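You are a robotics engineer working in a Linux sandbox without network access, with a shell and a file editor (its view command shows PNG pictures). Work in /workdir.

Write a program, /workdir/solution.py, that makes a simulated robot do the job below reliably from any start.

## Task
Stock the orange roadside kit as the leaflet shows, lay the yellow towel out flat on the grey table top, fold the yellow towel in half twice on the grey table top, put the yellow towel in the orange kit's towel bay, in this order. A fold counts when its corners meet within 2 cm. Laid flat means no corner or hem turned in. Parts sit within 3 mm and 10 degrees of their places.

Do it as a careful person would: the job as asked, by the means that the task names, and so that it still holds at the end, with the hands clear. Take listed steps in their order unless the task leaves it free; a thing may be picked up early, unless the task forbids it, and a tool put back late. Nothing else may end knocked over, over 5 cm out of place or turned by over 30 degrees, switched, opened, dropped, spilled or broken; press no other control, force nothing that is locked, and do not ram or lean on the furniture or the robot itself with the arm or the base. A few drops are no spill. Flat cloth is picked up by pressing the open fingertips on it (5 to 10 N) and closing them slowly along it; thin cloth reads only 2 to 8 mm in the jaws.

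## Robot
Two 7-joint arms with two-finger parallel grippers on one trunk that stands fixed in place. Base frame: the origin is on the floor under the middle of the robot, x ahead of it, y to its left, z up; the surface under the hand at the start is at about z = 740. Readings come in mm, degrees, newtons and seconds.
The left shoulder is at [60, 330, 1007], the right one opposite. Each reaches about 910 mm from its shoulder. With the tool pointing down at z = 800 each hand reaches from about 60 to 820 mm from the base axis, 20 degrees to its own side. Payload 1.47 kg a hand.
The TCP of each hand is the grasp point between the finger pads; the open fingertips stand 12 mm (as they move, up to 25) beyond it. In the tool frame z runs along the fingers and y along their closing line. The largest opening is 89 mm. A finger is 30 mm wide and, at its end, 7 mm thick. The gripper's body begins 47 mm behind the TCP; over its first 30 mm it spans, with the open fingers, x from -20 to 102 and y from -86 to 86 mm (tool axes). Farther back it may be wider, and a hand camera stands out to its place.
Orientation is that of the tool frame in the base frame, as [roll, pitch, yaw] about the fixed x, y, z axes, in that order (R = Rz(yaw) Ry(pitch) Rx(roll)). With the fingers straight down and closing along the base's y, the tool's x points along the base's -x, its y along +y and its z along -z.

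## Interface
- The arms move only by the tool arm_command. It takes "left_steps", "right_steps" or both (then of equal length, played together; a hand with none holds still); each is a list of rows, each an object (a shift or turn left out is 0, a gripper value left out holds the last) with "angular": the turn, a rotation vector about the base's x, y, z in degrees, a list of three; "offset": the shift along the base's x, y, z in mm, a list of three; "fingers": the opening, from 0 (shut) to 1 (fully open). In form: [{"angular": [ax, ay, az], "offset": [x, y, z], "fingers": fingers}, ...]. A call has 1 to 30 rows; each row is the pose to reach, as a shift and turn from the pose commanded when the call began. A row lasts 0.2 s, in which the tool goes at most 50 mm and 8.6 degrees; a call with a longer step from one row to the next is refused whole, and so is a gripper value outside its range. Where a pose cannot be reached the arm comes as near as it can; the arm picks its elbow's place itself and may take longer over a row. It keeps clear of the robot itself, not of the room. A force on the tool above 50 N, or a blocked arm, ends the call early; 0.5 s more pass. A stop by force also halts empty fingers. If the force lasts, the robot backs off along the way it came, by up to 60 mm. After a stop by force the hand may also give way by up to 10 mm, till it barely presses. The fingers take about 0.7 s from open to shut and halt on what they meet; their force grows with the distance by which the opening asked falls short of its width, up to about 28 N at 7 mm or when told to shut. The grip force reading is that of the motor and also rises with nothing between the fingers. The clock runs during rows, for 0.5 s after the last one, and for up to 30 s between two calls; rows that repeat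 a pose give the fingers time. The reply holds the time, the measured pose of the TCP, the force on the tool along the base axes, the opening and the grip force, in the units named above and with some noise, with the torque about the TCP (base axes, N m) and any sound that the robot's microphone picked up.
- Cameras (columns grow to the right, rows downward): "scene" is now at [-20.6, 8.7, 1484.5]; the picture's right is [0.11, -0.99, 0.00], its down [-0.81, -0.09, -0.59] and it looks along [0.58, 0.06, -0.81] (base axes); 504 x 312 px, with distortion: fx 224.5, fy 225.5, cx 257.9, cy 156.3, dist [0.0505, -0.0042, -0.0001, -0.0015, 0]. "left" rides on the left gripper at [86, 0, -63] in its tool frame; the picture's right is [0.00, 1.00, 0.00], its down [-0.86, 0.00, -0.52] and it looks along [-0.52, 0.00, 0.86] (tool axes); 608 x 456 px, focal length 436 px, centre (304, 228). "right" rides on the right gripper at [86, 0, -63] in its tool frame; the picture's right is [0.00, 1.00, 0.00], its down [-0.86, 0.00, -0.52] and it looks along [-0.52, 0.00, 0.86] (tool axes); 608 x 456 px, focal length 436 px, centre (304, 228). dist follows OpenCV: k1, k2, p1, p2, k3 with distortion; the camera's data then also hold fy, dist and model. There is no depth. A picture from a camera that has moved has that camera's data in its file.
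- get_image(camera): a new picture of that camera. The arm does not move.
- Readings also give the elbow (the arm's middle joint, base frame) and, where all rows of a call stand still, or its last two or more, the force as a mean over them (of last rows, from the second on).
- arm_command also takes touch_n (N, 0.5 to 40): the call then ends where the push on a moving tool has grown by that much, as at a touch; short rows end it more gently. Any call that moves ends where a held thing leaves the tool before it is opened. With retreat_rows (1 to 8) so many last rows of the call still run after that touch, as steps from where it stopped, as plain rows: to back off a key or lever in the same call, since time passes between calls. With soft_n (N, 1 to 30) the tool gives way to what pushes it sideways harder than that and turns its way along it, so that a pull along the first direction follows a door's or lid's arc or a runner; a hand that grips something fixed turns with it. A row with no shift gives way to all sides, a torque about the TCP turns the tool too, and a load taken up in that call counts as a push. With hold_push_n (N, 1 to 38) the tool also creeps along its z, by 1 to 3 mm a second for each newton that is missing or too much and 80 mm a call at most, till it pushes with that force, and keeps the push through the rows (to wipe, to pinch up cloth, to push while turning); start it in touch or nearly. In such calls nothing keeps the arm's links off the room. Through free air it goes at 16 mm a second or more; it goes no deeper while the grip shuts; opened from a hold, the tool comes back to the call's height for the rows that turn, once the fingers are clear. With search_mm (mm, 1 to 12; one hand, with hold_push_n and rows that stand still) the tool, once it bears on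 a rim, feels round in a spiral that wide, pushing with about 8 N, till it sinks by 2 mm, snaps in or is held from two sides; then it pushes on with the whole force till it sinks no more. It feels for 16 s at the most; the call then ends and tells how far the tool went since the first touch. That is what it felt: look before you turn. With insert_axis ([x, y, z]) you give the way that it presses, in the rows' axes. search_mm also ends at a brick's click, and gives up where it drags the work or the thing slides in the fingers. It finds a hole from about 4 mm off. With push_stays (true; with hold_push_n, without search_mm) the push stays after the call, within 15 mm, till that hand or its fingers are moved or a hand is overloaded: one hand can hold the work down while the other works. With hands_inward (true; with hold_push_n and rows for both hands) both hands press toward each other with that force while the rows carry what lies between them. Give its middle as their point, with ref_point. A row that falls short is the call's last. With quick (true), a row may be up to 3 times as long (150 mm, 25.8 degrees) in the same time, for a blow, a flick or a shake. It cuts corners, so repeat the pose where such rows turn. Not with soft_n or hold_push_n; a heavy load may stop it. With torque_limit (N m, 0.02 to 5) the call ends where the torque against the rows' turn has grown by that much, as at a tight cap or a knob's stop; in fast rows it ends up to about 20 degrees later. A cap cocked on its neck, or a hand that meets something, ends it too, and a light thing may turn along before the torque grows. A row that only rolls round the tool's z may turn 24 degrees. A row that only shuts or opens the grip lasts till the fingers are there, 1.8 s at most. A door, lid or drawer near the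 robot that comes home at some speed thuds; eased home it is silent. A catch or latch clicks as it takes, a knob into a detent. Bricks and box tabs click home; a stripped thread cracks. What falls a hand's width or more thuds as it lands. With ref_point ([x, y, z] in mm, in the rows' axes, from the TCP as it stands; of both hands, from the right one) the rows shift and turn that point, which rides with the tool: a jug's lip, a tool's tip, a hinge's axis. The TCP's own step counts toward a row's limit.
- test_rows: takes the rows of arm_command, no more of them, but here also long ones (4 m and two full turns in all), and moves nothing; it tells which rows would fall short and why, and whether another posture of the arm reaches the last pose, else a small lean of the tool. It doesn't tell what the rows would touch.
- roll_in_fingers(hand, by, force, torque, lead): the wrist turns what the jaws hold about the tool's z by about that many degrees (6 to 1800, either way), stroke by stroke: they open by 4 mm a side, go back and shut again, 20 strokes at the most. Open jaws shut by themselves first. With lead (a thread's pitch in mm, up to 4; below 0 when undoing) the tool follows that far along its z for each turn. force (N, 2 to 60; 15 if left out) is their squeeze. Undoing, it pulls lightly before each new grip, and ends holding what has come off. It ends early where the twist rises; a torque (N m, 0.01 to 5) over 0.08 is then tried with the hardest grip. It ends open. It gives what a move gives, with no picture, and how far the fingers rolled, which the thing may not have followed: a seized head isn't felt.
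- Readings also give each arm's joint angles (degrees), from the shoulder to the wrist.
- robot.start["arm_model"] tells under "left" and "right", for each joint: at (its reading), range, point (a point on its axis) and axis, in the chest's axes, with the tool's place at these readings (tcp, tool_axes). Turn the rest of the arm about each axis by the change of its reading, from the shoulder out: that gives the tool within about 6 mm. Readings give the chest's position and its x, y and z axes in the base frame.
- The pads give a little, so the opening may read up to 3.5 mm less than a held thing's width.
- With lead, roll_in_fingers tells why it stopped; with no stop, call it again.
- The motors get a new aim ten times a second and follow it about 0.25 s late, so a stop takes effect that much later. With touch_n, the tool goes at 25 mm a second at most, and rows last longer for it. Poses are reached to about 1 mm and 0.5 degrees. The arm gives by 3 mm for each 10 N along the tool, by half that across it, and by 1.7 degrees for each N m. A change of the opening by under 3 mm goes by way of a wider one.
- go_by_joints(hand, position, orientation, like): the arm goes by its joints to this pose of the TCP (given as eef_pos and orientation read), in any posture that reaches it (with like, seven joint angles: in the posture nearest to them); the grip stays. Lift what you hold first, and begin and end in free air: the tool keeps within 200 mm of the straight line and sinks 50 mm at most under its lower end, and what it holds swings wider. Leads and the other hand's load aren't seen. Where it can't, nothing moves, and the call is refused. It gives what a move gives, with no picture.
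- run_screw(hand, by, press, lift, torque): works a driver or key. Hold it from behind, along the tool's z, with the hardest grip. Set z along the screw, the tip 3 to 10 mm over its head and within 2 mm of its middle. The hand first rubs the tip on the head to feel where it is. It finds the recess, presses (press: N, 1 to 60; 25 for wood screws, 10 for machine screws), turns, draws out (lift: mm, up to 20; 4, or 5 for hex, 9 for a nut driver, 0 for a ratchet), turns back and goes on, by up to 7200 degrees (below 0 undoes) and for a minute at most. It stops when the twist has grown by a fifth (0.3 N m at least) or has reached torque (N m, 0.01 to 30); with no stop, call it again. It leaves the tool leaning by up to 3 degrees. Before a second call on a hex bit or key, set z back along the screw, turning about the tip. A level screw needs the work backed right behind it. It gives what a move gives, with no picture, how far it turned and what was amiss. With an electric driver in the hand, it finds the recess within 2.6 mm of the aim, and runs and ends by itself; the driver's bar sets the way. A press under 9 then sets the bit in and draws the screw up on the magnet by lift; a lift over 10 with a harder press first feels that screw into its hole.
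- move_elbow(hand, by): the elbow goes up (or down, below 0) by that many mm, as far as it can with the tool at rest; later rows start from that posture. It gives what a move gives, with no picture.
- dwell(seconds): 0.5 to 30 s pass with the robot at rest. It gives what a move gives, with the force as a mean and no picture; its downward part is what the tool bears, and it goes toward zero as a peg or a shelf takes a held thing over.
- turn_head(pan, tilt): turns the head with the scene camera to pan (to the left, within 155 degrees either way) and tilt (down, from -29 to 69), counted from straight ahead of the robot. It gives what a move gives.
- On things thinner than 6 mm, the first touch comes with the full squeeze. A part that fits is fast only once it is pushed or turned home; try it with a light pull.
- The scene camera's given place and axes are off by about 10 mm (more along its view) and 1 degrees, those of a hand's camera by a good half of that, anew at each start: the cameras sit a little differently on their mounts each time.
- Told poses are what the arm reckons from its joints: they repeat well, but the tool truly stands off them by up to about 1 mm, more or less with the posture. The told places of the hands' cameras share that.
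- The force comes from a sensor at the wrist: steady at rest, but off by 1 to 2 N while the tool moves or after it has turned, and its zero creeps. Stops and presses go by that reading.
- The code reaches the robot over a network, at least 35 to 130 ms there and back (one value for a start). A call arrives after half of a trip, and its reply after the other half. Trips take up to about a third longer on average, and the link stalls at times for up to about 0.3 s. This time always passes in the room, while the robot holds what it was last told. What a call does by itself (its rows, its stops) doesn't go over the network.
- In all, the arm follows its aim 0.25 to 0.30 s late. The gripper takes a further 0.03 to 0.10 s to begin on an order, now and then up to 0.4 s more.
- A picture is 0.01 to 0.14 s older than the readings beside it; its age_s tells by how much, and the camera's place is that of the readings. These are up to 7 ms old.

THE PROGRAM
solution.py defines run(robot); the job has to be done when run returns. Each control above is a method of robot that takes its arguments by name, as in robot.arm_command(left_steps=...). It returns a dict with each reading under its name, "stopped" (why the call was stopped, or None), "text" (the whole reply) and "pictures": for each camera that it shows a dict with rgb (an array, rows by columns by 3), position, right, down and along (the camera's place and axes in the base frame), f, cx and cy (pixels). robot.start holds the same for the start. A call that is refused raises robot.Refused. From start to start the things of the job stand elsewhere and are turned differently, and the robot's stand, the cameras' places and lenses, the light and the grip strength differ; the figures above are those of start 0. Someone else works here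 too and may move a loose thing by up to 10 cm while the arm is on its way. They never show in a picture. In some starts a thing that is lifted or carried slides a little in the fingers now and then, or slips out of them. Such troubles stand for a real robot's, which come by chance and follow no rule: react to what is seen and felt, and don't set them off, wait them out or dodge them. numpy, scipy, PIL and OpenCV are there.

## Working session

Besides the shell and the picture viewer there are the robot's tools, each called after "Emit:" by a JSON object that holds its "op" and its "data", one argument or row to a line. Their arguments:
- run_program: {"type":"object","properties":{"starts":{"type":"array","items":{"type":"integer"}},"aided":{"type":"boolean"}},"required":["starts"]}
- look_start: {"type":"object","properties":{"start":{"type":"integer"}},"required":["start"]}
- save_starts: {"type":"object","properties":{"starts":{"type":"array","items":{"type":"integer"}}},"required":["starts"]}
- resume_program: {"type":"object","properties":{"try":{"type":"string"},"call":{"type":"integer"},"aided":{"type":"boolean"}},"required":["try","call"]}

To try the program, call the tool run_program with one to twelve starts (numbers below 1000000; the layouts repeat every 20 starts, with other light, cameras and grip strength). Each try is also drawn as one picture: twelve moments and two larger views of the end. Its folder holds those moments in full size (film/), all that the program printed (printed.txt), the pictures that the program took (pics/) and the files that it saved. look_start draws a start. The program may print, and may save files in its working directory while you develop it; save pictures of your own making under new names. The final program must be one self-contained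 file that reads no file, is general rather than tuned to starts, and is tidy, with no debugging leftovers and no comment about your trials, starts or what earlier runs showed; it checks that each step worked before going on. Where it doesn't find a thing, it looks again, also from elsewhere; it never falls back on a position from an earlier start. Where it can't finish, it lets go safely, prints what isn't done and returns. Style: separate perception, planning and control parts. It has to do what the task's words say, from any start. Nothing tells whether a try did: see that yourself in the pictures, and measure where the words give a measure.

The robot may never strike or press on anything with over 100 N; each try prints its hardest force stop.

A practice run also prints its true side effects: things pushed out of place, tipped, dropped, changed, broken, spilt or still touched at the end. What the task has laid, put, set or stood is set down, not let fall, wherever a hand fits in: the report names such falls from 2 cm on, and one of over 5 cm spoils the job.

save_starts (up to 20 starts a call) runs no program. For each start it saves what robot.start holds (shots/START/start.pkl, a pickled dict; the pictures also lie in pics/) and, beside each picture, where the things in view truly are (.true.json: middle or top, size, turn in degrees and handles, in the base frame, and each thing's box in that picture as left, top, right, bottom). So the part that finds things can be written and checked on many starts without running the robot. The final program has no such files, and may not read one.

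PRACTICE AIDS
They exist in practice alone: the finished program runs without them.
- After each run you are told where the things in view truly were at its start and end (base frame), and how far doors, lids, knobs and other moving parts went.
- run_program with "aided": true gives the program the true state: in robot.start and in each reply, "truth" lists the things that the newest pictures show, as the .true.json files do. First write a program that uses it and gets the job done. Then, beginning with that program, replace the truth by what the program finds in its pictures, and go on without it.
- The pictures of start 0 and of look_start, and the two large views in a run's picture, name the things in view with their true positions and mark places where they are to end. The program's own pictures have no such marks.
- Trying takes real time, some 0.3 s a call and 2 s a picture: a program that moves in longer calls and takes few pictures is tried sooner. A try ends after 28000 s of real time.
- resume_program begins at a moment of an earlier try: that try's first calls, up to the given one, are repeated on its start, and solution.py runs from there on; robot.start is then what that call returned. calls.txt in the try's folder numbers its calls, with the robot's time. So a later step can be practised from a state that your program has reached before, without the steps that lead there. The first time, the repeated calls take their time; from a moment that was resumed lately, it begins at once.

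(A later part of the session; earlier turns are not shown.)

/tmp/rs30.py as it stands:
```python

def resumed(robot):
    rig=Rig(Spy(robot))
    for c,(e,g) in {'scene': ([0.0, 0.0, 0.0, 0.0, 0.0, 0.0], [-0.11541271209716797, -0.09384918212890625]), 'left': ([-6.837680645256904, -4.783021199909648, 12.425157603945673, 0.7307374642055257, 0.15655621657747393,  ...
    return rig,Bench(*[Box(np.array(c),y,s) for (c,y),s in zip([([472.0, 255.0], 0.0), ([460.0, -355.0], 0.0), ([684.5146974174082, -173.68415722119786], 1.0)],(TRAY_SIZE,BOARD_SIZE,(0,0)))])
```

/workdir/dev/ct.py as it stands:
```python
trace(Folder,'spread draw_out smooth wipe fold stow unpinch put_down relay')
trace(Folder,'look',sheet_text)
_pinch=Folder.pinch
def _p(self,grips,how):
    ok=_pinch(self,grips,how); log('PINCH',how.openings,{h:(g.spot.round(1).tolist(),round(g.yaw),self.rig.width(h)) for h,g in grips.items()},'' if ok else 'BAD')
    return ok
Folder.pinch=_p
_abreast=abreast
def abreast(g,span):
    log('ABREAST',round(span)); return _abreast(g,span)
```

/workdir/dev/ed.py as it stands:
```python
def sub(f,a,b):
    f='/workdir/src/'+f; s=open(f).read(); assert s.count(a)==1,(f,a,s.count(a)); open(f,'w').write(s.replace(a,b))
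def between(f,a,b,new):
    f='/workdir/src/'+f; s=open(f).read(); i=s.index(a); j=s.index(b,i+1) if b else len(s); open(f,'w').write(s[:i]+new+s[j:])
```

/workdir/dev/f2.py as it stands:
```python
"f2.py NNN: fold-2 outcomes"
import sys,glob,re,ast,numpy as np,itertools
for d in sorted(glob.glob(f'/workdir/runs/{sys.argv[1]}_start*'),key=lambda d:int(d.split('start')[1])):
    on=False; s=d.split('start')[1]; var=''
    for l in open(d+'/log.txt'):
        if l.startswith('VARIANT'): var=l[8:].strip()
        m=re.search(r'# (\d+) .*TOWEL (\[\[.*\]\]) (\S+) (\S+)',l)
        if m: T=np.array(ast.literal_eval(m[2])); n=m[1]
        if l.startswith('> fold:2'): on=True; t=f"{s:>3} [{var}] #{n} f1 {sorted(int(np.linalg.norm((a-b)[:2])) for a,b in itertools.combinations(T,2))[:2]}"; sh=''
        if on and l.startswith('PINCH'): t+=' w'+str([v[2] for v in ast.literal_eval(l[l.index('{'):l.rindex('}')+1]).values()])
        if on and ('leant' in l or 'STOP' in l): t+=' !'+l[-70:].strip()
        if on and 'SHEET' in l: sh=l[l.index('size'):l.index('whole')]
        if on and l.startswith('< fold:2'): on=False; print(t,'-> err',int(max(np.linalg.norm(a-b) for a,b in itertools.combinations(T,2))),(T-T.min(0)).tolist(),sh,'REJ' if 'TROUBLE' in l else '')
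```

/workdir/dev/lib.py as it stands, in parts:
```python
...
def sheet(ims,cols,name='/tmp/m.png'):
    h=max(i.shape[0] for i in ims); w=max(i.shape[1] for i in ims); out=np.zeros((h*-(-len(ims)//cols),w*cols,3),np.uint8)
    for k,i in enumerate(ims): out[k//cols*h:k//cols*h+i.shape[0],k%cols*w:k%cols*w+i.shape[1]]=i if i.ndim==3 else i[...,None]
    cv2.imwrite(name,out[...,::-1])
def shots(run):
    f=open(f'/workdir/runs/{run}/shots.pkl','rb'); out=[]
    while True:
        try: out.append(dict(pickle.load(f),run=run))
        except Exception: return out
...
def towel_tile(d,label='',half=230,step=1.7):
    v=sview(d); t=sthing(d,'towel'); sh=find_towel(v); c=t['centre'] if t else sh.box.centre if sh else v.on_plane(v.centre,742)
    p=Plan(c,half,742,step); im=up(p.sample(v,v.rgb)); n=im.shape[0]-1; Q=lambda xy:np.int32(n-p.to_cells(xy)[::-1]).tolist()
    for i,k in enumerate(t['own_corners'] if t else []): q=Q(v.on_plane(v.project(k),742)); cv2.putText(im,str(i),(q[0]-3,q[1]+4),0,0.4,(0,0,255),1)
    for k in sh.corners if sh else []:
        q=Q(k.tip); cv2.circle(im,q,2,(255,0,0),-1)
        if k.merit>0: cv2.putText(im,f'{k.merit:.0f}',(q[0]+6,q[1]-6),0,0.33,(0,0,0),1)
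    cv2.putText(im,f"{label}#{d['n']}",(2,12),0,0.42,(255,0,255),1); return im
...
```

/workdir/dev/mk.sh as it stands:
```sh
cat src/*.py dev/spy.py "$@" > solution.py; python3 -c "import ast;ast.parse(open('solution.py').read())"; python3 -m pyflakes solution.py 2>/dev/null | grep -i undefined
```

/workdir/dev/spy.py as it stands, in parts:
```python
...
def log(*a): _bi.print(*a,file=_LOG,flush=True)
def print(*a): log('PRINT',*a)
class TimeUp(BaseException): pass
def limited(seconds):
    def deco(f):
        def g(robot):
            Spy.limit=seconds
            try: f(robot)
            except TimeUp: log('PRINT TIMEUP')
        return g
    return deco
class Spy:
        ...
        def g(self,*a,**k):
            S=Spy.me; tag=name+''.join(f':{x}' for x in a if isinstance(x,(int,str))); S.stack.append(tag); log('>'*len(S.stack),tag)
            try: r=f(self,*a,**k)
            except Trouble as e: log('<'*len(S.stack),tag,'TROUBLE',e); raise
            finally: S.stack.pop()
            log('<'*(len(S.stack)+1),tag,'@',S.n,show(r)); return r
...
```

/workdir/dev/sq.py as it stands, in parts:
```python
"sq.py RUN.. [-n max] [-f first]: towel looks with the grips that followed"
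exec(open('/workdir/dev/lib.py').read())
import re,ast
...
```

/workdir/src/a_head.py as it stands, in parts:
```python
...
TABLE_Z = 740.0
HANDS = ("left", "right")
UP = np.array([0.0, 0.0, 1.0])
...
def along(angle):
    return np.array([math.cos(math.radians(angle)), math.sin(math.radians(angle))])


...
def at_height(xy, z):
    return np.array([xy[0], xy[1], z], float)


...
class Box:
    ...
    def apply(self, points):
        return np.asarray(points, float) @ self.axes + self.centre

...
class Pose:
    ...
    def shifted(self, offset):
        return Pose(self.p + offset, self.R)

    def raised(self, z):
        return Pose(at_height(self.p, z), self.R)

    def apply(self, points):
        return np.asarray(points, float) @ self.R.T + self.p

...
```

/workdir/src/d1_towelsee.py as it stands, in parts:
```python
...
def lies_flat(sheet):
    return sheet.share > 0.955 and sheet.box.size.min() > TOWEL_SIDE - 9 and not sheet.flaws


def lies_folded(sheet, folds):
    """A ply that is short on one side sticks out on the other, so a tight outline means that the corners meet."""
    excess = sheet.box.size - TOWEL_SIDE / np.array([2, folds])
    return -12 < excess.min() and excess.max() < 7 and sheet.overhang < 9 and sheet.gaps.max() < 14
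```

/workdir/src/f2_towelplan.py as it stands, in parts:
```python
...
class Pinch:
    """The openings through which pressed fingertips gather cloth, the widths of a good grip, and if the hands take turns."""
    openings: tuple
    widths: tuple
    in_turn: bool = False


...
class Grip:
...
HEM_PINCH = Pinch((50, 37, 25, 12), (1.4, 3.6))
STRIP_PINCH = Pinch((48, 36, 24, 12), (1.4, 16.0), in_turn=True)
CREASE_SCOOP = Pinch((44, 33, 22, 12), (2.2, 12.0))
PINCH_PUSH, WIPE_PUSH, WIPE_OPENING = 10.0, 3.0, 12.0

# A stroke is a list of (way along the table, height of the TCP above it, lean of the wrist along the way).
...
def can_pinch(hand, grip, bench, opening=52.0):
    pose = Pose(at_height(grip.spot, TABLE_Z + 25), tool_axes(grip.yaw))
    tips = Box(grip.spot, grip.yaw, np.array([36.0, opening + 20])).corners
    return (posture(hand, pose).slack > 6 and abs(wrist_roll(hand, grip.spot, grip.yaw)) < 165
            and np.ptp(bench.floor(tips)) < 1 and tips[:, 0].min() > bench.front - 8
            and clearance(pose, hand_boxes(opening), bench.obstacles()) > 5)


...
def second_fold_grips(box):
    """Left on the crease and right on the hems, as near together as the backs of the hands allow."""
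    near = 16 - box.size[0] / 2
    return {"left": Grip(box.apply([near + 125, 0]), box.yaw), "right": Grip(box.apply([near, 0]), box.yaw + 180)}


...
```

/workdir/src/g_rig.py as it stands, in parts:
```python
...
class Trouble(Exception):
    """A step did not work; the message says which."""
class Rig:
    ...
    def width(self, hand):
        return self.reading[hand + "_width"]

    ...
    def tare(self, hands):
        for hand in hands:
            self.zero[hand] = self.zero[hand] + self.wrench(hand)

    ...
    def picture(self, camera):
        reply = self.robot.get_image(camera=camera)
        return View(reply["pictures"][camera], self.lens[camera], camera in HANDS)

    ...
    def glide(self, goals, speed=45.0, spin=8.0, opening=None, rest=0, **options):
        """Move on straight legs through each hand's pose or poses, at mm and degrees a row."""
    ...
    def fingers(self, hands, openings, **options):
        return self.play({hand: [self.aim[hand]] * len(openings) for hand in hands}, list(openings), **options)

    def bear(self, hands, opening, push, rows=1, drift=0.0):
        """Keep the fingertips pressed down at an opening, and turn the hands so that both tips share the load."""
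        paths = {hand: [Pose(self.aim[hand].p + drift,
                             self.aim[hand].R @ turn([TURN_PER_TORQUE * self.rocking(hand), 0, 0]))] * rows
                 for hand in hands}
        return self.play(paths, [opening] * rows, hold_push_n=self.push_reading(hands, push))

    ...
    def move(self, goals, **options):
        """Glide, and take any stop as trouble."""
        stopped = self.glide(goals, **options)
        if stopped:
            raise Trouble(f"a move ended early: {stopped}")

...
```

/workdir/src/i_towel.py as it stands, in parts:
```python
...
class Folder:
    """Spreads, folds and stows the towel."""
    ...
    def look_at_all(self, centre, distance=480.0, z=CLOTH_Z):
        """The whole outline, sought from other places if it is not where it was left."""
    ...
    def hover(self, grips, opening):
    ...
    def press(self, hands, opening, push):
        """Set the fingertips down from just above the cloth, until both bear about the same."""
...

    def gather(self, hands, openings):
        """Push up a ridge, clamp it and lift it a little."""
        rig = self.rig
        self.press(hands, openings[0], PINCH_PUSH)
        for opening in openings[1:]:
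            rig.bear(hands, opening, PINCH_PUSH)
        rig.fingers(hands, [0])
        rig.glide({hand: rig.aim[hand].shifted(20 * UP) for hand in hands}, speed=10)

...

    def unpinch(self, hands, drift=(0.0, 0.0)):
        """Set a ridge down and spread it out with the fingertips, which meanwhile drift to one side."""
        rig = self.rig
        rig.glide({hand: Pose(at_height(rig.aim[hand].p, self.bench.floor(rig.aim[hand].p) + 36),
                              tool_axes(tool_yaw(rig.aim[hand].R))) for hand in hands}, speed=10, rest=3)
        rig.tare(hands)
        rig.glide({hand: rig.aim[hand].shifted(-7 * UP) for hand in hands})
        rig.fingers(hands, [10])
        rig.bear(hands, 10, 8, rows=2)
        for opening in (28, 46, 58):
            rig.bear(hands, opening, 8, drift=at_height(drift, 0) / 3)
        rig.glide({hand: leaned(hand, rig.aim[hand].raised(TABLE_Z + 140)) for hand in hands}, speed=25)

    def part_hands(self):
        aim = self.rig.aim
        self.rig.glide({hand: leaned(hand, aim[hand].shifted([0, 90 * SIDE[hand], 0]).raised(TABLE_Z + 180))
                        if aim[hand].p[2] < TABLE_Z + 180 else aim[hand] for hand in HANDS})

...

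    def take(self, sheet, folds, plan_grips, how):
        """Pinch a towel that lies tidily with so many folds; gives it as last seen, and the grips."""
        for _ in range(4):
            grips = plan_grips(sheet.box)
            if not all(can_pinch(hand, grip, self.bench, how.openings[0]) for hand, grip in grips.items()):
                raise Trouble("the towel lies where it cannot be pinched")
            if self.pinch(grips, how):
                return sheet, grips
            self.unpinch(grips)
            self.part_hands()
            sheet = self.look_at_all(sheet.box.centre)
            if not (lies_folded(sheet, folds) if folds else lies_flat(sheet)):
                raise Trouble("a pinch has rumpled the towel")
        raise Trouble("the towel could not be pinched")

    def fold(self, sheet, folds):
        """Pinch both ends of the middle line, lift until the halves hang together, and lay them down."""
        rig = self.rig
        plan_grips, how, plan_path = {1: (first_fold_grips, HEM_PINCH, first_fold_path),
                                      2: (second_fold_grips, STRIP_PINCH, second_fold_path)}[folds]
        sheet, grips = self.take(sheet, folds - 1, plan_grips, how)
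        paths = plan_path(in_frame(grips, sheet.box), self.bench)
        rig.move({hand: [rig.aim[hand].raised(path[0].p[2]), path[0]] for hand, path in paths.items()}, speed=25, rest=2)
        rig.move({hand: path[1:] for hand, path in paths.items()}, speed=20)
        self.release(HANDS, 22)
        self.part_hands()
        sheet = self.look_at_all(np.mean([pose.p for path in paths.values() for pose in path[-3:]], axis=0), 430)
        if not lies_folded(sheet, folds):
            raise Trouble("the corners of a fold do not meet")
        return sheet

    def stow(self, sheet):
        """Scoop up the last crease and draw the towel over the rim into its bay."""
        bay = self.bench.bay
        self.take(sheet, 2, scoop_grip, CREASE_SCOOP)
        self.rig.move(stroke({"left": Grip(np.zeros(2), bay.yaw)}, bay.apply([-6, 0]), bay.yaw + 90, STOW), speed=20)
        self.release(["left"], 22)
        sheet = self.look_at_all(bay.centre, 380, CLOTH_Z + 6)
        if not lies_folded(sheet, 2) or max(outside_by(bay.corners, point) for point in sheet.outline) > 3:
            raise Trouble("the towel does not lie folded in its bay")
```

Emit:
{"op": "resume_program", "data": {
  "try": "031_start30",
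  "call": 119,
  "aided": true
}}

```text
start 30: the program ran to its end; ended at 274 s after 45 calls; force stops 0; side effects: none; picture: runs/051_start30/film.png
truly, at the start (base frame, mm): green grease pot middle [312.0, -256.0, 764.0], turned -8.0 degrees; red tape roll middle [522.0, -519.0, 749.0], turned 96.0 degrees; spare wheel bearing middle [620.0, -326.0, 756.0], turned -131.0 degrees; yellow paste bottle middle [604.0, -496.0, 774.0], turned 63.0 degrees; gold wheel nut middle [419.0, -475.0, 755.0], turned -121.0 degrees; gold wheel nut middle [431.0, -364.0, 764.0], turned -80.0 degrees; gold wheel nut middle [641.0, -217.0, 755.0], turned -47.0 degrees; blue penlight middle [371.0, -519.0, 778.0], turned 18.0 degrees; yellow towel middle [486.0, -63.0, 754.0], its own corners [[509.0, 43.0, 741.0], [605.0, -84.0, 741.0], [531.0, -170.0, 741.0], [427.0, -82.0, 741.0]], 38% lying open; grey table top top [620.0, -55.0, 740.0], turned -90.0 degrees; orange kit's towel bay top [407.0, 255.0, 744.0], turned -90.0 degrees; orange kit tray middle [472.0, 255.0, 750.0], turned -90.0 degrees; spares board middle [460.0, -355.0, 744.0], turned -90.0 degrees
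truly, at the end (base frame, mm): green grease pot middle [312.0, -256.0, 764.0], turned -8.0 degrees; red tape roll middle [522.0, -519.0, 749.0], turned 96.0 degrees; spare wheel bearing middle [620.0, -326.0, 756.0], turned -131.0 degrees; yellow paste bottle middle [604.0, -496.0, 774.0], turned 63.0 degrees; gold wheel nut middle [419.0, -475.0, 755.0], turned -121.0 degrees; gold wheel nut middle [431.0, -364.0, 764.0], turned -80.0 degrees; gold wheel nut middle [641.0, -217.0, 755.0], turned -47.0 degrees; blue penlight middle [371.0, -519.0, 778.0], turned 18.0 degrees; yellow towel middle [380.0, -18.0, 745.0], its own corners [[333.0, -107.0, 741.0], [311.0, -81.0, 741.0], [302.0, -76.0, 747.0], [303.0, -72.0, 745.0]], 27% lying open; grey table top top [620.0, -55.0, 740.0], turned -90.0 degrees; orange kit's towel bay top [407.0, 255.0, 744.0], turned -90.0 degrees; spares board middle [460.0, -355.0, 744.0], turned -90.0 degrees
```

```bash
cd /workdir; ls -d runs/05*; for r in runs/05*; do tail -3 $r/log.txt | cut -c1-100; done; python3 dev/f2.py 050;  python3 dev/f2.py 051
```

```text
runs/050_start30
runs/051_start30
  # 42 get_image left TOWEL [[334, -113, 741], [314, -84, 741], [318, -98, 749], [319, -97, 747]] 0.
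<< look:left:0:31:430 @ 42 SHEET c[386.7 -25.1] yaw 4.9 size[145.8 152.9] share 0.258 over 6.1 gaps[
< fold:2 @ 42 
<< look:left:0:31:430 @ 45 SHEET c[381.8 -18.5] yaw 1.7 size[150.2 155.4] share 0.263 over 8.4 gaps[
< fold:2 TROUBLE the corners of a fold do not meet
PRINT the corners of a fold do not meet
 30 [(74, 62, 49, 36)] #3 f1 [5, 7] !held thing left the tool; the commanded pose is now the measured one !held thing left the tool; the commanded pose is now the measured one w[4.3, 14.8] -> err 35 [[20, 0, 0], [0, 29, 0], [4, 15, 8], [5, 16, 6]] size[145.8 152.9] share 0.258 over 6.1 gaps[8.5 2.4 6.3 1.7]  
 30 [(74, 62, 49, 36)] #3 f1 [5, 7] !held thing left the tool; the commanded pose is now the measured one w[3.2, 4.3] -> err 46 [[31, 0, 0], [9, 26, 0], [0, 31, 6], [1, 35, 4]] size[150.2 155.4] share 0.263 over 8.4 gaps[18.8  9.3  6.8  4.2]  REJ
```

```bash
cd /workdir; cat > dev/hv.py <<'EOF'
exec(open('/workdir/dev/lib.py').read())
ims=[]
for run in sys.argv[1:]:
    D=[d for d in shots(run) if d['stack'][:1]==['fold:2']]
    for d in D:
        if len(d['stack'])>1: im=cv2.resize(towel_tile(d,half=110,step=1.1),(200,200))
        else: im=d['pic']['rgb'][190:390,160:450].copy(); im=cv2.resize(im,(217,150)); cv2.putText(im,f"{run.split('start')[1]} {d['cam']} {d['n']} w{d['read'][d['cam']+'_width']}",(2,14),0,.5,(255,0,255),1)
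        ims.append(im)
    ims+=[ims[-1]*0]*(-len(ims)%7)
sheet(ims,7)
EOF
python3 dev/hv.py 050_start30 051_start30; grep -E "TOWEL" runs/05[01]_start30/log.txt | cut -c26-150
```

```text
  # 3 get_image left TOWEL [[381, 87, 741], [374, 85, 743], [376, -212, 745], [378, -207, 743]] 0.51 752.0
  # 8 get_image left TOWEL [[381, 87, 741], [374, 85, 743], [376, -212, 745], [378, -207, 743]] 0.51 752.0
  # 16 get_image left TOWEL [[400, 83, 741], [394, 82, 744], [391, -210, 746], [391, -205, 743]] 0.49 762.0
  # 20 get_image left TOWEL [[417, 78, 741], [411, 77, 744], [413, -201, 745], [413, -197, 743]] 0.44 790.0
  # 21 get_image right TOWEL [[417, 78, 741], [411, 77, 744], [413, -201, 746], [413, -197, 743]] 0.44 790.0
  # 27 get_image right TOWEL [[409, 64, 741], [403, 59, 743], [400, -177, 744], [399, -173, 742]] 0.39 791.0
  # 31 get_image right TOWEL [[402, 60, 741], [390, 50, 743], [396, -180, 745], [395, -176, 743]] 0.39 792.0
  # 42 get_image left TOWEL [[334, -113, 741], [314, -84, 741], [318, -98, 749], [319, -97, 747]] 0.27 762.0
  # 3 get_image left TOWEL [[381, 87, 741], [374, 85, 743], [376, -212, 745], [378, -207, 743]] 0.51 752.0
  # 8 get_image left TOWEL [[381, 87, 741], [374, 85, 743], [376, -212, 745], [378, -207, 743]] 0.51 752.0
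  # 16 get_image left TOWEL [[401, 83, 741], [395, 81, 744], [393, -211, 746], [393, -206, 743]] 0.48 761.0
  # 20 get_image left TOWEL [[414, 75, 741], [408, 74, 744], [404, -194, 746], [404, -190, 743]] 0.43 792.0
  # 21 get_image right TOWEL [[414, 75, 741], [408, 74, 744], [404, -194, 746], [404, -190, 743]] 0.43 792.0
  # 30 get_image right TOWEL [[404, 61, 741], [398, 57, 743], [398, -171, 743], [398, -167, 742]] 0.37 792.0
  # 34 get_image right TOWEL [[398, 56, 741], [386, 45, 742], [378, -156, 744], [380, -154, 742]] 0.36 799.0
  # 45 get_image left TOWEL [[333, -107, 741], [311, -81, 741], [302, -76, 747], [303, -72, 745]] 0.27 763.0
```

View /tmp/m.png

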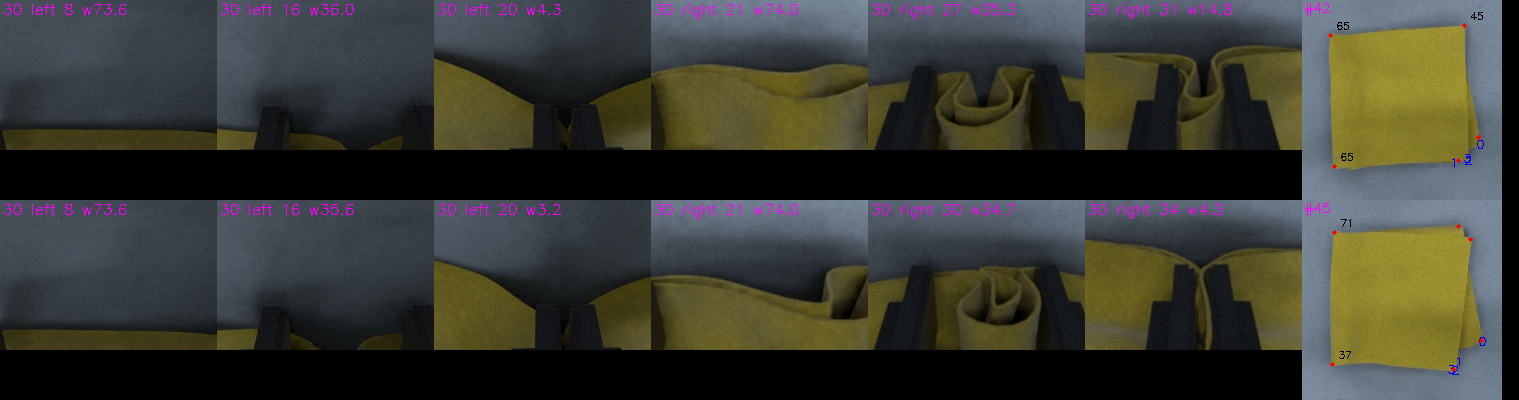

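```bash
cd /workdir && cat > /tmp/e0.py <<'EOF'
def second_fold_grips(box):
    near = NEAR - box.size[0] / 2
    return {"left": Grip(box.apply([near + 125, 0]), box.yaw), "right": Grip(box.apply([near, 0]), box.yaw + 180)}
def two_step(self,grips,how):
    if how is not STRIP_PINCH: return _p(self,grips,how)
    rig=self.rig; self.hover(grips,OPS[0]); way=at_height(along(grips['left'].yaw),0)
    self.press(['left'],OPS[0],10)
    for o in OPS[1:]: rig.bear(['left'],o,10)
    rig.fingers(['left'],[0])
    rig.picture('right')
    rig.glide({'left':rig.aim['left'].shifted(LIFT*UP+10*way),'right':rig.aim['right'].shifted(10*way+4*UP)},speed=8)
    rig.picture('right')
    for k in range(4):
        rig.glide({h:rig.aim[h].shifted(18*way) for h in HANDS},speed=10)
        rig.picture('right')
    raise TimeUp
Folder.pinch=two_step
EOF
cat > /tmp/e.py <<'EOF'
NEAR=21; LIFT=14; OPS=(48,36,24,12)
@limited(999)
def run(robot):
    rig,bench=resumed(robot); F=Folder(rig,bench)
    try: F.fold(F.look_at_all(bench.middle,430),2)
    except Trouble as e: print(e)
EOF
sh dev/mk.sh dev/ct.py /tmp/rs30.py /tmp/e0.py /tmp/e.py
```

```text
(no output)
```

Emit:
{"op": "resume_program", "data": {
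  "try": "031_start30",
  "call": 119,
  "aided": true
}}

```text
start 30: the program ran to its end; ended at 234 s after 24 calls; force stops 0; side effects: rk towel is still touched; picture: runs/052_start30/film.png
truly, at the start (base frame, mm): green grease pot middle [312.0, -256.0, 764.0], turned -8.0 degrees; red tape roll middle [522.0, -519.0, 749.0], turned 96.0 degrees; spare wheel bearing middle [620.0, -326.0, 756.0], turned -131.0 degrees; yellow paste bottle middle [604.0, -496.0, 774.0], turned 63.0 degrees; gold wheel nut middle [419.0, -475.0, 755.0], turned -121.0 degrees; gold wheel nut middle [431.0, -364.0, 764.0], turned -80.0 degrees; gold wheel nut middle [641.0, -217.0, 755.0], turned -47.0 degrees; blue penlight middle [371.0, -519.0, 778.0], turned 18.0 degrees; yellow towel middle [486.0, -63.0, 754.0], its own corners [[509.0, 43.0, 741.0], [605.0, -84.0, 741.0], [531.0, -170.0, 741.0], [427.0, -82.0, 741.0]], 38% lying open; grey table top top [620.0, -55.0, 740.0], turned -90.0 degrees; orange kit's towel bay top [407.0, 255.0, 744.0], turned -90.0 degrees; orange kit tray middle [472.0, 255.0, 750.0], turned -90.0 degrees; spares board middle [460.0, -355.0, 744.0], turned -90.0 degrees
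truly, at the end (base frame, mm): green grease pot middle [312.0, -256.0, 764.0], turned -8.0 degrees; red tape roll middle [522.0, -519.0, 749.0], turned 96.0 degrees; spare wheel bearing middle [620.0, -326.0, 756.0], turned -131.0 degrees; yellow paste bottle middle [604.0, -496.0, 774.0], turned 63.0 degrees; gold wheel nut middle [419.0, -475.0, 755.0], turned -121.0 degrees; gold wheel nut middle [431.0, -364.0, 764.0], turned -80.0 degrees; gold wheel nut middle [641.0, -217.0, 755.0], turned -47.0 degrees; blue penlight middle [371.0, -519.0, 778.0], turned 18.0 degrees; yellow towel middle [522.0, -63.0, 745.0], its own corners [[450.0, 60.0, 741.0], [445.0, 57.0, 744.0], [452.0, -187.0, 746.0], [453.0, -183.0, 744.0]], 45% lying open; grey table top top [620.0, -55.0, 740.0], turned -90.0 degrees; orange kit's towel bay top [407.0, 255.0, 744.0], turned -90.0 degrees; roadside kit leaflet middle [781.0, -172.0, 873.0], turned -89.0 degrees; spares board middle [460.0, -355.0, 744.0], turned -90.0 degrees; orange kit tray middle [472.0, 255.0, 750.0], turned -90.0 degrees
```

```bash
cd /workdir; python3 dev/hv.py 052_start30; grep -E "TOWEL" runs/052_start30/log.txt | cut -c1-150; grep " arm " runs/052_start30/log.txt | tail -1 | cut -c1-330
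```

```text
  # 3 get_image left TOWEL [[381, 87, 741], [374, 85, 743], [376, -212, 745], [378, -207, 743]] 0.51 752.0
  # 14 get_image right TOWEL [[402, 84, 741], [396, 82, 744], [397, -210, 746], [397, -205, 743]] 0.49 761.0
  # 16 get_image right TOWEL [[401, 80, 741], [396, 78, 744], [399, -206, 746], [399, -201, 743]] 0.48 767.0
  # 18 get_image right TOWEL [[405, 68, 741], [399, 65, 744], [408, -195, 746], [408, -191, 743]] 0.46 767.0
  # 20 get_image right TOWEL [[419, 65, 741], [413, 62, 744], [423, -193, 746], [423, -189, 744]] 0.46 769.0
  # 22 get_image right TOWEL [[434, 62, 741], [429, 59, 744], [437, -191, 746], [438, -186, 744]] 0.46 775.0
  # 24 get_image right TOWEL [[450, 60, 741], [445, 57, 744], [452, -187, 746], [453, -183, 744]] 0.45 779.0
  # 23 arm 233.5 91 l p[601.5,-62.9,773.5] F[-0.7,0.9,0.8] w3.2 M[-0.15,-0.07,0.01] o[-179.8,0.3,0.3] j[16,57,32,69,-31,61,51] r p[476.2,-64.0,777.3] F[0.0,-0.4,0.3] w48.1 M[0.12,-0.03,-0.01] o[180.0,0.0,-179.6] j[5,24,27,122,-18,36,-134]  
```

View /tmp/m.png

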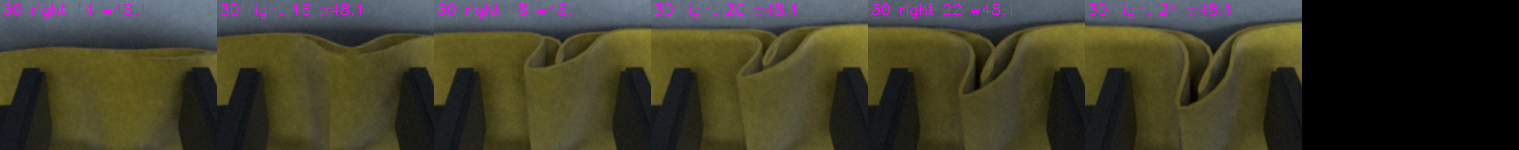

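```bash
cd /workdir; cat > /tmp/e0.py <<'EOF'
def second_fold_grips(box):
    near = NEAR - box.size[0] / 2
    return {"left": Grip(box.apply([near + 125, 0]), box.yaw), "right": Grip(box.apply([near, 0]), box.yaw + 180)}
def two_step(self,grips,how):
    if how is not STRIP_PINCH: return _p(self,grips,how)
    rig=self.rig; self.hover(grips,OPS[0]); way=at_height(along(grips['left'].yaw),0)
    self.press(['left'],OPS[0],10)
    for o in OPS[1:]: rig.bear(['left'],o,10)
    rig.fingers(['left'],[0])
    rig.glide({'left':rig.aim['left'].shifted(LIFT*UP+10*way),'right':rig.aim['right'].shifted(10*way+4*UP)},speed=8)
    rig.glide({h:rig.aim[h].shifted((DRAG-10)*way) for h in HANDS},speed=10,rest=3)
    rig.picture('right'); rig.tare(['right'])
    if MODE=='A':
        self.press(['right'],42,7); rig.bear(['right'],30,7); rig.picture('right')
    rig.glide({'right':rig.aim['right'].raised(TABLE_Z+25.5+5)},rest=1)
    if MODE=='B': rig.fingers(['right'],[42,36,30]); rig.picture('right')
    rig.fingers(['right'],[24,18,12,0])
    rig.glide({'right':rig.aim['right'].shifted(12*UP),'left':rig.aim['left'].shifted(8*UP)},speed=8)
    rig.picture('right')
    log('PINCH',how.openings,{h:(g.spot.round(1).tolist(),round(g.yaw),self.rig.width(h)) for h,g in grips.items()})
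    return rig.width('right')>3.3 and rig.width('left')>1.4
Folder.pinch=two_step
NEAR=19; LIFT=14; OPS=(48,36,24,12); DRAG=36
EOF
cat > /tmp/e.py <<'EOF'
MODE='B'
@limited(999)
def run(robot):
    rig,bench=resumed(robot); F=Folder(rig,bench)
    try: F.fold(F.look_at_all(bench.middle,430),2)
    except Trouble as e: print(e)
EOF
sh dev/mk.sh dev/ct.py /tmp/rs30.py /tmp/e0.py /tmp/e.py
```

```text
(no output)
```

Emit:
{"op": "resume_program", "data": {
  "try": "031_start30",
  "call": 119,
  "aided": true
}}

```text
start 30: the program ran to its end; ended at 270 s after 33 calls; force stops 0; side effects: none; picture: runs/053_start30/film.png
truly, at the start (base frame, mm): green grease pot middle [312.0, -256.0, 764.0], turned -8.0 degrees; red tape roll middle [522.0, -519.0, 749.0], turned 96.0 degrees; spare wheel bearing middle [620.0, -326.0, 756.0], turned -131.0 degrees; yellow paste bottle middle [604.0, -496.0, 774.0], turned 63.0 degrees; gold wheel nut middle [419.0, -475.0, 755.0], turned -121.0 degrees; gold wheel nut middle [431.0, -364.0, 764.0], turned -80.0 degrees; gold wheel nut middle [641.0, -217.0, 755.0], turned -47.0 degrees; blue penlight middle [371.0, -519.0, 778.0], turned 18.0 degrees; yellow towel middle [486.0, -63.0, 754.0], its own corners [[509.0, 43.0, 741.0], [605.0, -84.0, 741.0], [531.0, -170.0, 741.0], [427.0, -82.0, 741.0]], 38% lying open; grey table top top [620.0, -55.0, 740.0], turned -90.0 degrees; orange kit's towel bay top [407.0, 255.0, 744.0], turned -90.0 degrees; orange kit tray middle [472.0, 255.0, 750.0], turned -90.0 degrees; spares board middle [460.0, -355.0, 744.0], turned -90.0 degrees
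truly, at the end (base frame, mm): green grease pot middle [312.0, -256.0, 764.0], turned -8.0 degrees; red tape roll middle [522.0, -519.0, 749.0], turned 96.0 degrees; spare wheel bearing middle [620.0, -326.0, 756.0], turned -131.0 degrees; yellow paste bottle middle [604.0, -496.0, 774.0], turned 63.0 degrees; gold wheel nut middle [419.0, -475.0, 755.0], turned -121.0 degrees; gold wheel nut middle [431.0, -364.0, 764.0], turned -80.0 degrees; gold wheel nut middle [641.0, -217.0, 755.0], turned -47.0 degrees; blue penlight middle [371.0, -519.0, 778.0], turned 18.0 degrees; yellow towel middle [374.0, -34.0, 745.0], its own corners [[307.0, -107.0, 741.0], [294.0, -82.0, 741.0], [295.0, -93.0, 743.0], [314.0, -113.0, 743.0]], 28% lying open; orange kit's towel bay top [407.0, 255.0, 744.0], turned -90.0 degrees; spares board middle [460.0, -355.0, 744.0], turned -90.0 degrees
```

```bash
cd /workdir; python3 dev/hv.py 053_start30; grep -E "TOWEL" runs/053_start30/log.txt | cut -c1-150; python3 dev/f2.py 053; grep -E -B1 -A3 "STOP" runs/049_start{30,75,10}/log.txt | sed -E 's/M\[[^]]*\] //g; s/runs.049_start//' | cut -c1-360 | head -30
```

```text
  # 3 get_image left TOWEL [[381, 87, 741], [374, 85, 743], [376, -212, 745], [378, -207, 743]] 0.51 752.0
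  # 16 get_image right TOWEL [[411, 67, 741], [406, 64, 744], [408, -190, 746], [408, -186, 744]] 0.45 774.0
  # 19 get_image right TOWEL [[411, 66, 741], [405, 62, 744], [408, -190, 746], [408, -186, 744]] 0.45 775.0
  # 22 get_image right TOWEL [[406, 58, 741], [397, 41, 743], [398, -171, 744], [409, -181, 745]] 0.42 788.0
  # 33 get_image left TOWEL [[307, -107, 741], [294, -82, 741], [295, -93, 743], [314, -113, 743]] 0.28 773.0
 30 [] #3 f1 [5, 7] w[3.6, 4.0] -> err 36 [[13, 6, 0], [0, 31, 0], [1, 20, 2], [20, 0, 2]] size[148.  159.1] share 0.266 over 3.6 gaps[14.   6.6  3.7  1.8]  REJ
30/log.txt-  # 59 arm 82.3 174 r p[554.9,-202.6,761.4] F[-0.7,0.0,10.4] w59.6 o[-179.9,0.1,-95.1] j[25,26,-10,119,8,34,103] hold_=13.9  
30/log.txt:  # 60 arm 83.4 178 r p[554.1,-204.2,785.4] F[1.1,-0.2,2.3] w57.6 o[-179.7,0.1,-95.2] j[25,23,-11,119,7,37,104] STOP stopped in row 3 (right hand): the held thing left the tool; the commanded pose is now the measured one 
30/log.txt-<<< unpinch @ 60 
30/log.txt-<< draw_out:right @ 60 
30/log.txt-  # 61 arm 85.7 181 l p[379.8,519.7,1040.0] F[-0.8,1.8,3.4] w88.7 o[-180.0,0.1,30.7] j[6,-24,-31,125,-12,76,12] r p[552.8,-293.6,917.4] F[0.0,0.2,-0.2] w57.6 o[179.8,-0.1,-95.2] j[20,8,-17,116,2,56,97]  
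--
30/log.txt-  # 79 arm 119.5 273 l p[601.2,19.3,1075.5] F[-0.4,1.0,2.1] w2.9 o[176.7,2.6,99.5] j[22,29,12,60,-6,86,132] r p[601.6,-146.1,1075.5] F[0.1,0.2,-0.4] w2.3 o[-179.9,0.1,-69.3] j[27,20,-11,73,4,86,85]  
30/log.txt:  # 80 arm 123.0 285 l p[601.2,68.2,1075.0] F[0.1,-0.7,0.2] w2.9 o[176.8,2.7,99.9] j[15,23,14,70,-5,82,129] r p[601.7,-195.8,1075.4] F[0.2,1.0,0.2] w2.3 o[-179.9,0.1,-69.3] j[24,16,-13,78,4,85,80] touch=2.0 STOP stopped in row 15 (right hand): the force on the tool changed by as much as was asked; the commanded pose now lies on the row's li 
30/log.txt-ABREAST 259
30/log.txt-  # 81 arm 127.7 305 l p[348.8,66.8,774.2] F[0.0,0.2,0.7] w3.2 o[179.9,0.3,100.0] j[22,7,19,145,-5,26,146] r p[348.4,-192.7,774.1] F[0.0,0.1,0.7] w2.3 o[-179.8,0.0,-69.3] j[30,-3,-5,159,0,23,95]  
30/log.txt->>> unpinch
--
30/log.txt-  # 106 arm 171.9 428 l p[301.6,64.3,1074.6] F[0.1,0.1,0.0] w2.3 o[-179.9,0.1,89.6] j[26,-24,17,121,7,81,130] r p[301.9,-191.7,1075.5] F[-0.2,0.0,0.3] w3.2 o[179.9,0.3,-91.8] j[1,-42,18,132,12,88,106]  
30/log.txt:  # 107 arm 173.2 432 l p[301.6,68.7,1074.7] F[0.0,-0.4,-0.3] w2.3 o[-179.9,0.1,89.6] j[26,-25,16,122,7,81,129] r p[302.2,-195.9,1075.5] F[0.2,0.3,-0.3] w3.2 o[179.8,0.3,-91.8] j[0,-42,18,132,12,88,106] touch=2.0 STOP stopped in row 3 (left hand): the force on the tool changed by as much as was asked; the commanded pose now lies on the row's line 
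30/log.txt-ABREAST 260
30/log.txt-  # 108 arm 177.9 449 l p[556.5,66.9,773.7] F[-0.2,-0.1,-0.3] w2.3 o[-179.8,0.1,89.6] j[19,32,9,106,-7,41,122] r p[555.5,-192.4,772.8] F[0.1,-0.2,0.3] w3.2 o[179.8,-0.2,-91.9] j[-3,27,19,117,-14,37,117]  
30/log.txt->>> unpinch
--
30/log.txt-  # 172 arm 291.4 775 l p[602.2,66.5,1075.0] F[0.0,0.0,0.5] w2.3 o[179.8,0.0,84.1] j[18,28,11,61,-5,90,112] r p[602.4,-193.5,1075.0] F[-0.2,0.1,-0.2] w6.5 o[-179.8,-0.1,-88.9] j[-19,21,43,77,-14,86,112]  
30/log.txt:  # 173 arm 292.7 781 l p[601.9,70.4,1074.6] F[-0.1,-1.2,-0.3] w2.3 o[179.8,0.0,84.0] j[18,27,11,62,-5,90,112] r p[602.1,-197.9,1074.8] F[0.4,1.4,0.0] w6.5 o[-179.8,-0.1,-88.9] j[-19,20,43,78,-14,86,111] touch=2.0 STOP stopped in row 3 (right hand): the force on the tool changed by as much as was asked; the commanded pose now lies on the row's lin
30/log.txt-ABREAST 263
30/log.txt-  # 174 arm 297.4 803 l p[349.0,68.3,774.7] F[-0.1,-0.5,0.4] w2.3 o[179.7,0.0,84.1] j[25,7,16,145,-5,26,129] r p[348.9,-195.2,774.7] F[0.4,1.3,1.7] w6.8 o[-179.7,-0.1,-88.8] j[-23,-5,50,159,10,24,106]  
30/log.txt->>> unpinch
--
75/log.txt-  # 61 arm 79.5 172 r p[505.0,-176.7,761.5] F[-0.8,-1.6,14.4] w60.1 o[-179.5,0.3,-94.8] j[17,20,1,129,0,30,114] hold_=16.4  
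75/log.txt:  # 62 arm 80.6 176 r p[505.0,-177.3,785.9] F[1.1,-0.8,5.0] w57.5 o[-179.3,0.4,-94.8] j[18,16,0,129,0,33,113] STOP stopped in row 3 (right hand): the held thing left the tool; the commanded pose is now the measured one 
75/log.txt-<<< unpinch @ 62 
75/log.txt-<< draw_out:right @ 62 
75/log.txt-  # 63 arm 82.8 178 l p[380.4,519.9,1040.1] F[-0.1,0.1,0.0] w88.8 o[180.0,0.2,30.4] j[8,-25,-32,125,-13,77,12] r p[503.2,-267.7,917.2] F[1.3,-0.9,3.0] w57.5 o[-179.8,0.2,-94.8] j[11,-1,-3,126,0,54,102]  
--
```

View /tmp/m.png

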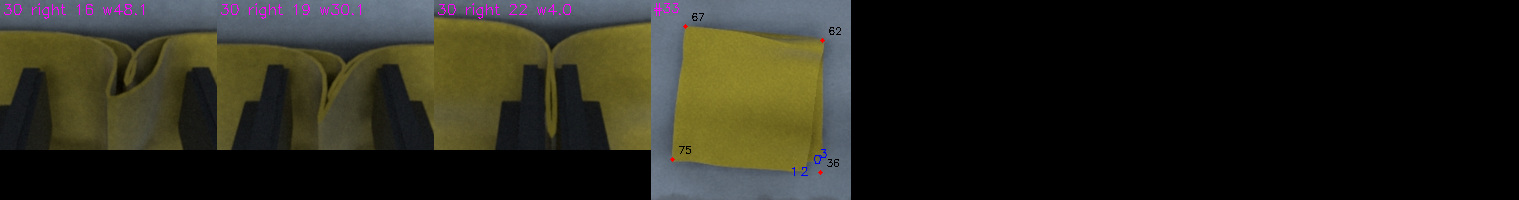

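```bash
cd /workdir; cat > dev/tk.py <<'EOF'
"tk.py NNN: take-up per ply at each right picture of fold 2"
import sys,glob,re,ast,numpy as np
for d in sorted(glob.glob(f'/workdir/runs/{sys.argv[1]}_start*'),key=lambda d:int(d.split('start')[1])):
    on=False; t=''
    for l in open(d+'/log.txt'):
        m=re.search(r'# (\d+) get_image (\w+) TOWEL (\[\[.*\]\]) (\S+) (\S+)',l)
        if m:
            T=np.array(ast.literal_eval(m[3]))
            if on and m[2]=='right':
                t+=' |'+' '.join(f"{n}{T0[a,1]-T[a,1]:3d},{T[b,1]-T0[b,1]:3d} x{(T[a,0]+T[b,0]-T0[a,0]-T0[b,0])/2:3.0f}" for n,a,b in P)
        if l.startswith('> fold:2') or (on and 'SHEET' in l):
            on=True; T0=T; o=np.argsort(T[:,1]); R=sorted(o[:2],key=lambda i:T[i,2]); L=sorted(o[2:],key=lambda i:T[i,2])
            if (L[0]-R[0])%2==0: R=R[::-1]
            P=[('b',L[0],R[0]),('t',L[1],R[1])]
        if on and l.startswith('PINCH'): t+=' w'+str([v[2] for v in ast.literal_eval(l[l.index('{'):l.rindex('}')+1]).values()])
        if on and l.startswith('< fold:2'): break
    if t: print(f"{d.split('start')[1]:>3}",t)
EOF
python3 dev/tk.py 049; python3 dev/tk.py 048;  python3 dev/tk.py 052; python3 dev/tk.py 053
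```

```text
  6  |b  4,  4 x 19 t  3,  4 x 20 |b 18, 20 x  6 t 19, 20 x  6 w[4.0, 7.2]
 15  |b  2,  2 x 20 t  2,  3 x 20 |b  9,  6 x 14 t 16, 20 x  9 w[3.2, 2.8]
 26  |b -1,  4 x 21 t -1,  5 x 22 |b 28, 22 x  2 t 35, 23 x  3 w[2.4, 3.1]
 35  |b  1,  4 x 21 t  2,  3 x 21 |b  5,  9 x 15 t 22, 21 x  6 w[3.9, 2.7]
 46  |b  1,  0 x 23 t  2,  1 x 25 |b 25, 14 x  8 t 36, 22 x  6 w[3.1, 4.1]
 50  |b  3,  2 x 22 t  3,  1 x 22 |b  9,  5 x 18 t 22, 19 x  8 w[3.1, 2.8]
 55  |b  1,  3 x 20 t  2,  2 x 20 |b  5, 10 x 14 t 21, 20 x  8 w[3.6, 2.4]
 66  |b  2,  1 x 21 t  3,  2 x 22 |b 23, 21 x  3 t 24, 22 x  4 w[3.2, 4.8]
 70  |b  2,  3 x 20 t  3,  3 x 21 |b  6, 10 x 16 t 22, 22 x  7 w[3.6, 3.2]
 75  |b  1,  1 x 21 t  2,  1 x 22 |b 19, 19 x  2 t 24, 19 x  4 w[3.6, 4.8]
 30  |b  0,  0 x  0 t  0,  0 x  0 |b  5,  5 x 20 t  9,  7 x 21 |b  7, 11 x 18 t 11, 15 x 20 |b 15, 16 x 12 t 19, 20 x 15 |b 18, 17 x  9 t 21, 23 x 12 |b 24, 14 x  6 t 27, 19 x  8 w[3.6, 6.5]
 30  |b  3,  2 x 20 t  3,  2 x 22 |b  7,  6 x 20 t  7,  6 x 22 |b 19, 16 x 27 t 20, 17 x 28 |b 22, 18 x 42 t 23, 19 x 43 |b 25, 21 x 56 t 26, 21 x 58 |b 27, 24 x 72 t 28, 25 x 74
 30  |b 20, 21 x 30 t 21, 22 x 32 |b 21, 21 x 30 t 23, 22 x 32 |b 29, 26 x 28 t 44, 41 x 22 w[3.6, 4.0]
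```

```bash
cd /workdir && cat > /tmp/p.py <<'EOF'
exec(open('/workdir/dev/ed.py').read())
f='f2_towelplan.py'
sub(f,'''the widths of a good grip, and if the hands take turns."""
    openings: tuple
    widths: tuple
    in_turn: bool = False
''','''and the widths of a good grip."""
    openings: tuple
    widths: tuple
''')
sub(f,"STRIP_PINCH = Pinch((48, 36, 24, 12), (1.4, 16.0), in_turn=True)","CREASE_PINCH = Pinch((48, 36, 24, 12), (1.4, 9.0))\nARCH_PINCH = Pinch((42, 32, 22, 12), (3.7, 9.0))")
sub(f,"PINCH_PUSH, WIPE_PUSH, WIPE_OPENING = 10.0, 3.0, 12.0","PINCH_PUSH, WIPE_PUSH, WIPE_OPENING = 10.0, 3.0, 12.0\nARCHING_DRAW = 12.0")
sub(f,"near = 16 - box.size[0] / 2","near = 20 - box.size[0] / 2")
f='i_towel.py'
between(f,"    def gather(self","    def unpinch(",'''    def gather(self, hands, how):
        """Push up a ridge, clamp it and lift it a little; tells if all grips are good."""
        rig = self.rig
        self.press(hands, how.openings[0], PINCH_PUSH)
        for opening in how.openings[1:]:
            rig.bear(hands, opening, PINCH_PUSH)
        rig.fingers(hands, [0])
        rig.glide({hand: rig.aim[hand].shifted(17 * UP) for hand in hands}, speed=10)
        return all(how.widths[0] < rig.width(hand) < how.widths[1] for hand in hands)

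    def pinch(self, grips, how):
        self.hover(grips, how.openings[0])
        return self.gather(grips, how)

    def pinch_strip(self, grips):
        """The left hand pinches the crease and draws it away from the hems, which arches both plies for the right."""
        rig, draw = self.rig, at_height(ARCHING_DRAW * along(grips["left"].yaw), 0)
        self.hover(grips, CREASE_PINCH.openings[0])
        if not self.gather(["left"], CREASE_PINCH):
            return False
        rig.move({hand: rig.aim[hand].shifted(draw) for hand in HANDS}, speed=7)
        rig.fingers(["right"], ARCH_PINCH.openings[:1])
        return self.gather(["right"], ARCH_PINCH)

''')
between(f,"    def take(self","    def fold(",'''    def take(self, sheet, folds, plan_grips, pinch):
        """Pinch a towel that lies tidily with so many folds; gives it as last seen, and the grips."""
        for _ in range(4):
            grips = plan_grips(sheet.box)
            if not all(can_pinch(hand, grip, self.bench) for hand, grip in grips.items()):
                raise Trouble("the towel lies where it cannot be pinched")
            if pinch(grips):
                return sheet, grips
            self.unpinch(grips)
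            self.part_hands()
            sheet = self.look_at_all(sheet.box.centre)
            if not (lies_folded(sheet, folds) if folds else lies_flat(sheet)):
                raise Trouble("a pinch has rumpled the towel")
        raise Trouble("the towel could not be pinched")

''')
sub(f,'''        plan_grips, how, plan_path = {1: (first_fold_grips, HEM_PINCH, first_fold_path),
                                      2: (second_fold_grips, STRIP_PINCH, second_fold_path)}[folds]
        sheet, grips = self.take(sheet, folds - 1, plan_grips, how)''','''        plan_grips, pinch, plan_path = {1: (first_fold_grips, functools.partial(self.pinch, how=HEM_PINCH), first_fold_path),
                                        2: (second_fold_grips, self.pinch_strip, second_fold_path)}[folds]
        sheet, grips = self.take(sheet, folds - 1, plan_grips, pinch)''')
sub(f,"scoop_grip, CREASE_SCOOP)","scoop_grip, functools.partial(self.pinch, how=CREASE_SCOOP))")
EOF
python3 /tmp/p.py; cat >> dev/ct.py <<'EOF'
_ps=Folder.pinch_strip
def _p2(self,grips):
    ok=_ps(self,grips); self.rig.picture('right'); log('PINCH',ARCH_PINCH.openings,{h:(g.spot.round(1).tolist(),round(g.yaw),self.rig.width(h)) for h,g in grips.items()},'' if ok else 'BAD')
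    return ok
Folder.pinch_strip=_p2
_ga=Folder.gather
def _g2(self,hands,how):
    if how is ARCH_PINCH: self.rig.picture('right')
    return _ga(self,hands,how)
Folder.gather=_g2
EOF
python3 dev/sq.py 049_start30 049_start55 -n 6; grep -E "SHEET|TOWEL" runs/049_start30/log.txt | sed -n '/# 11[0-9]/,$p' | cut -c1-170 | head -6
```

```text
(no output)
```

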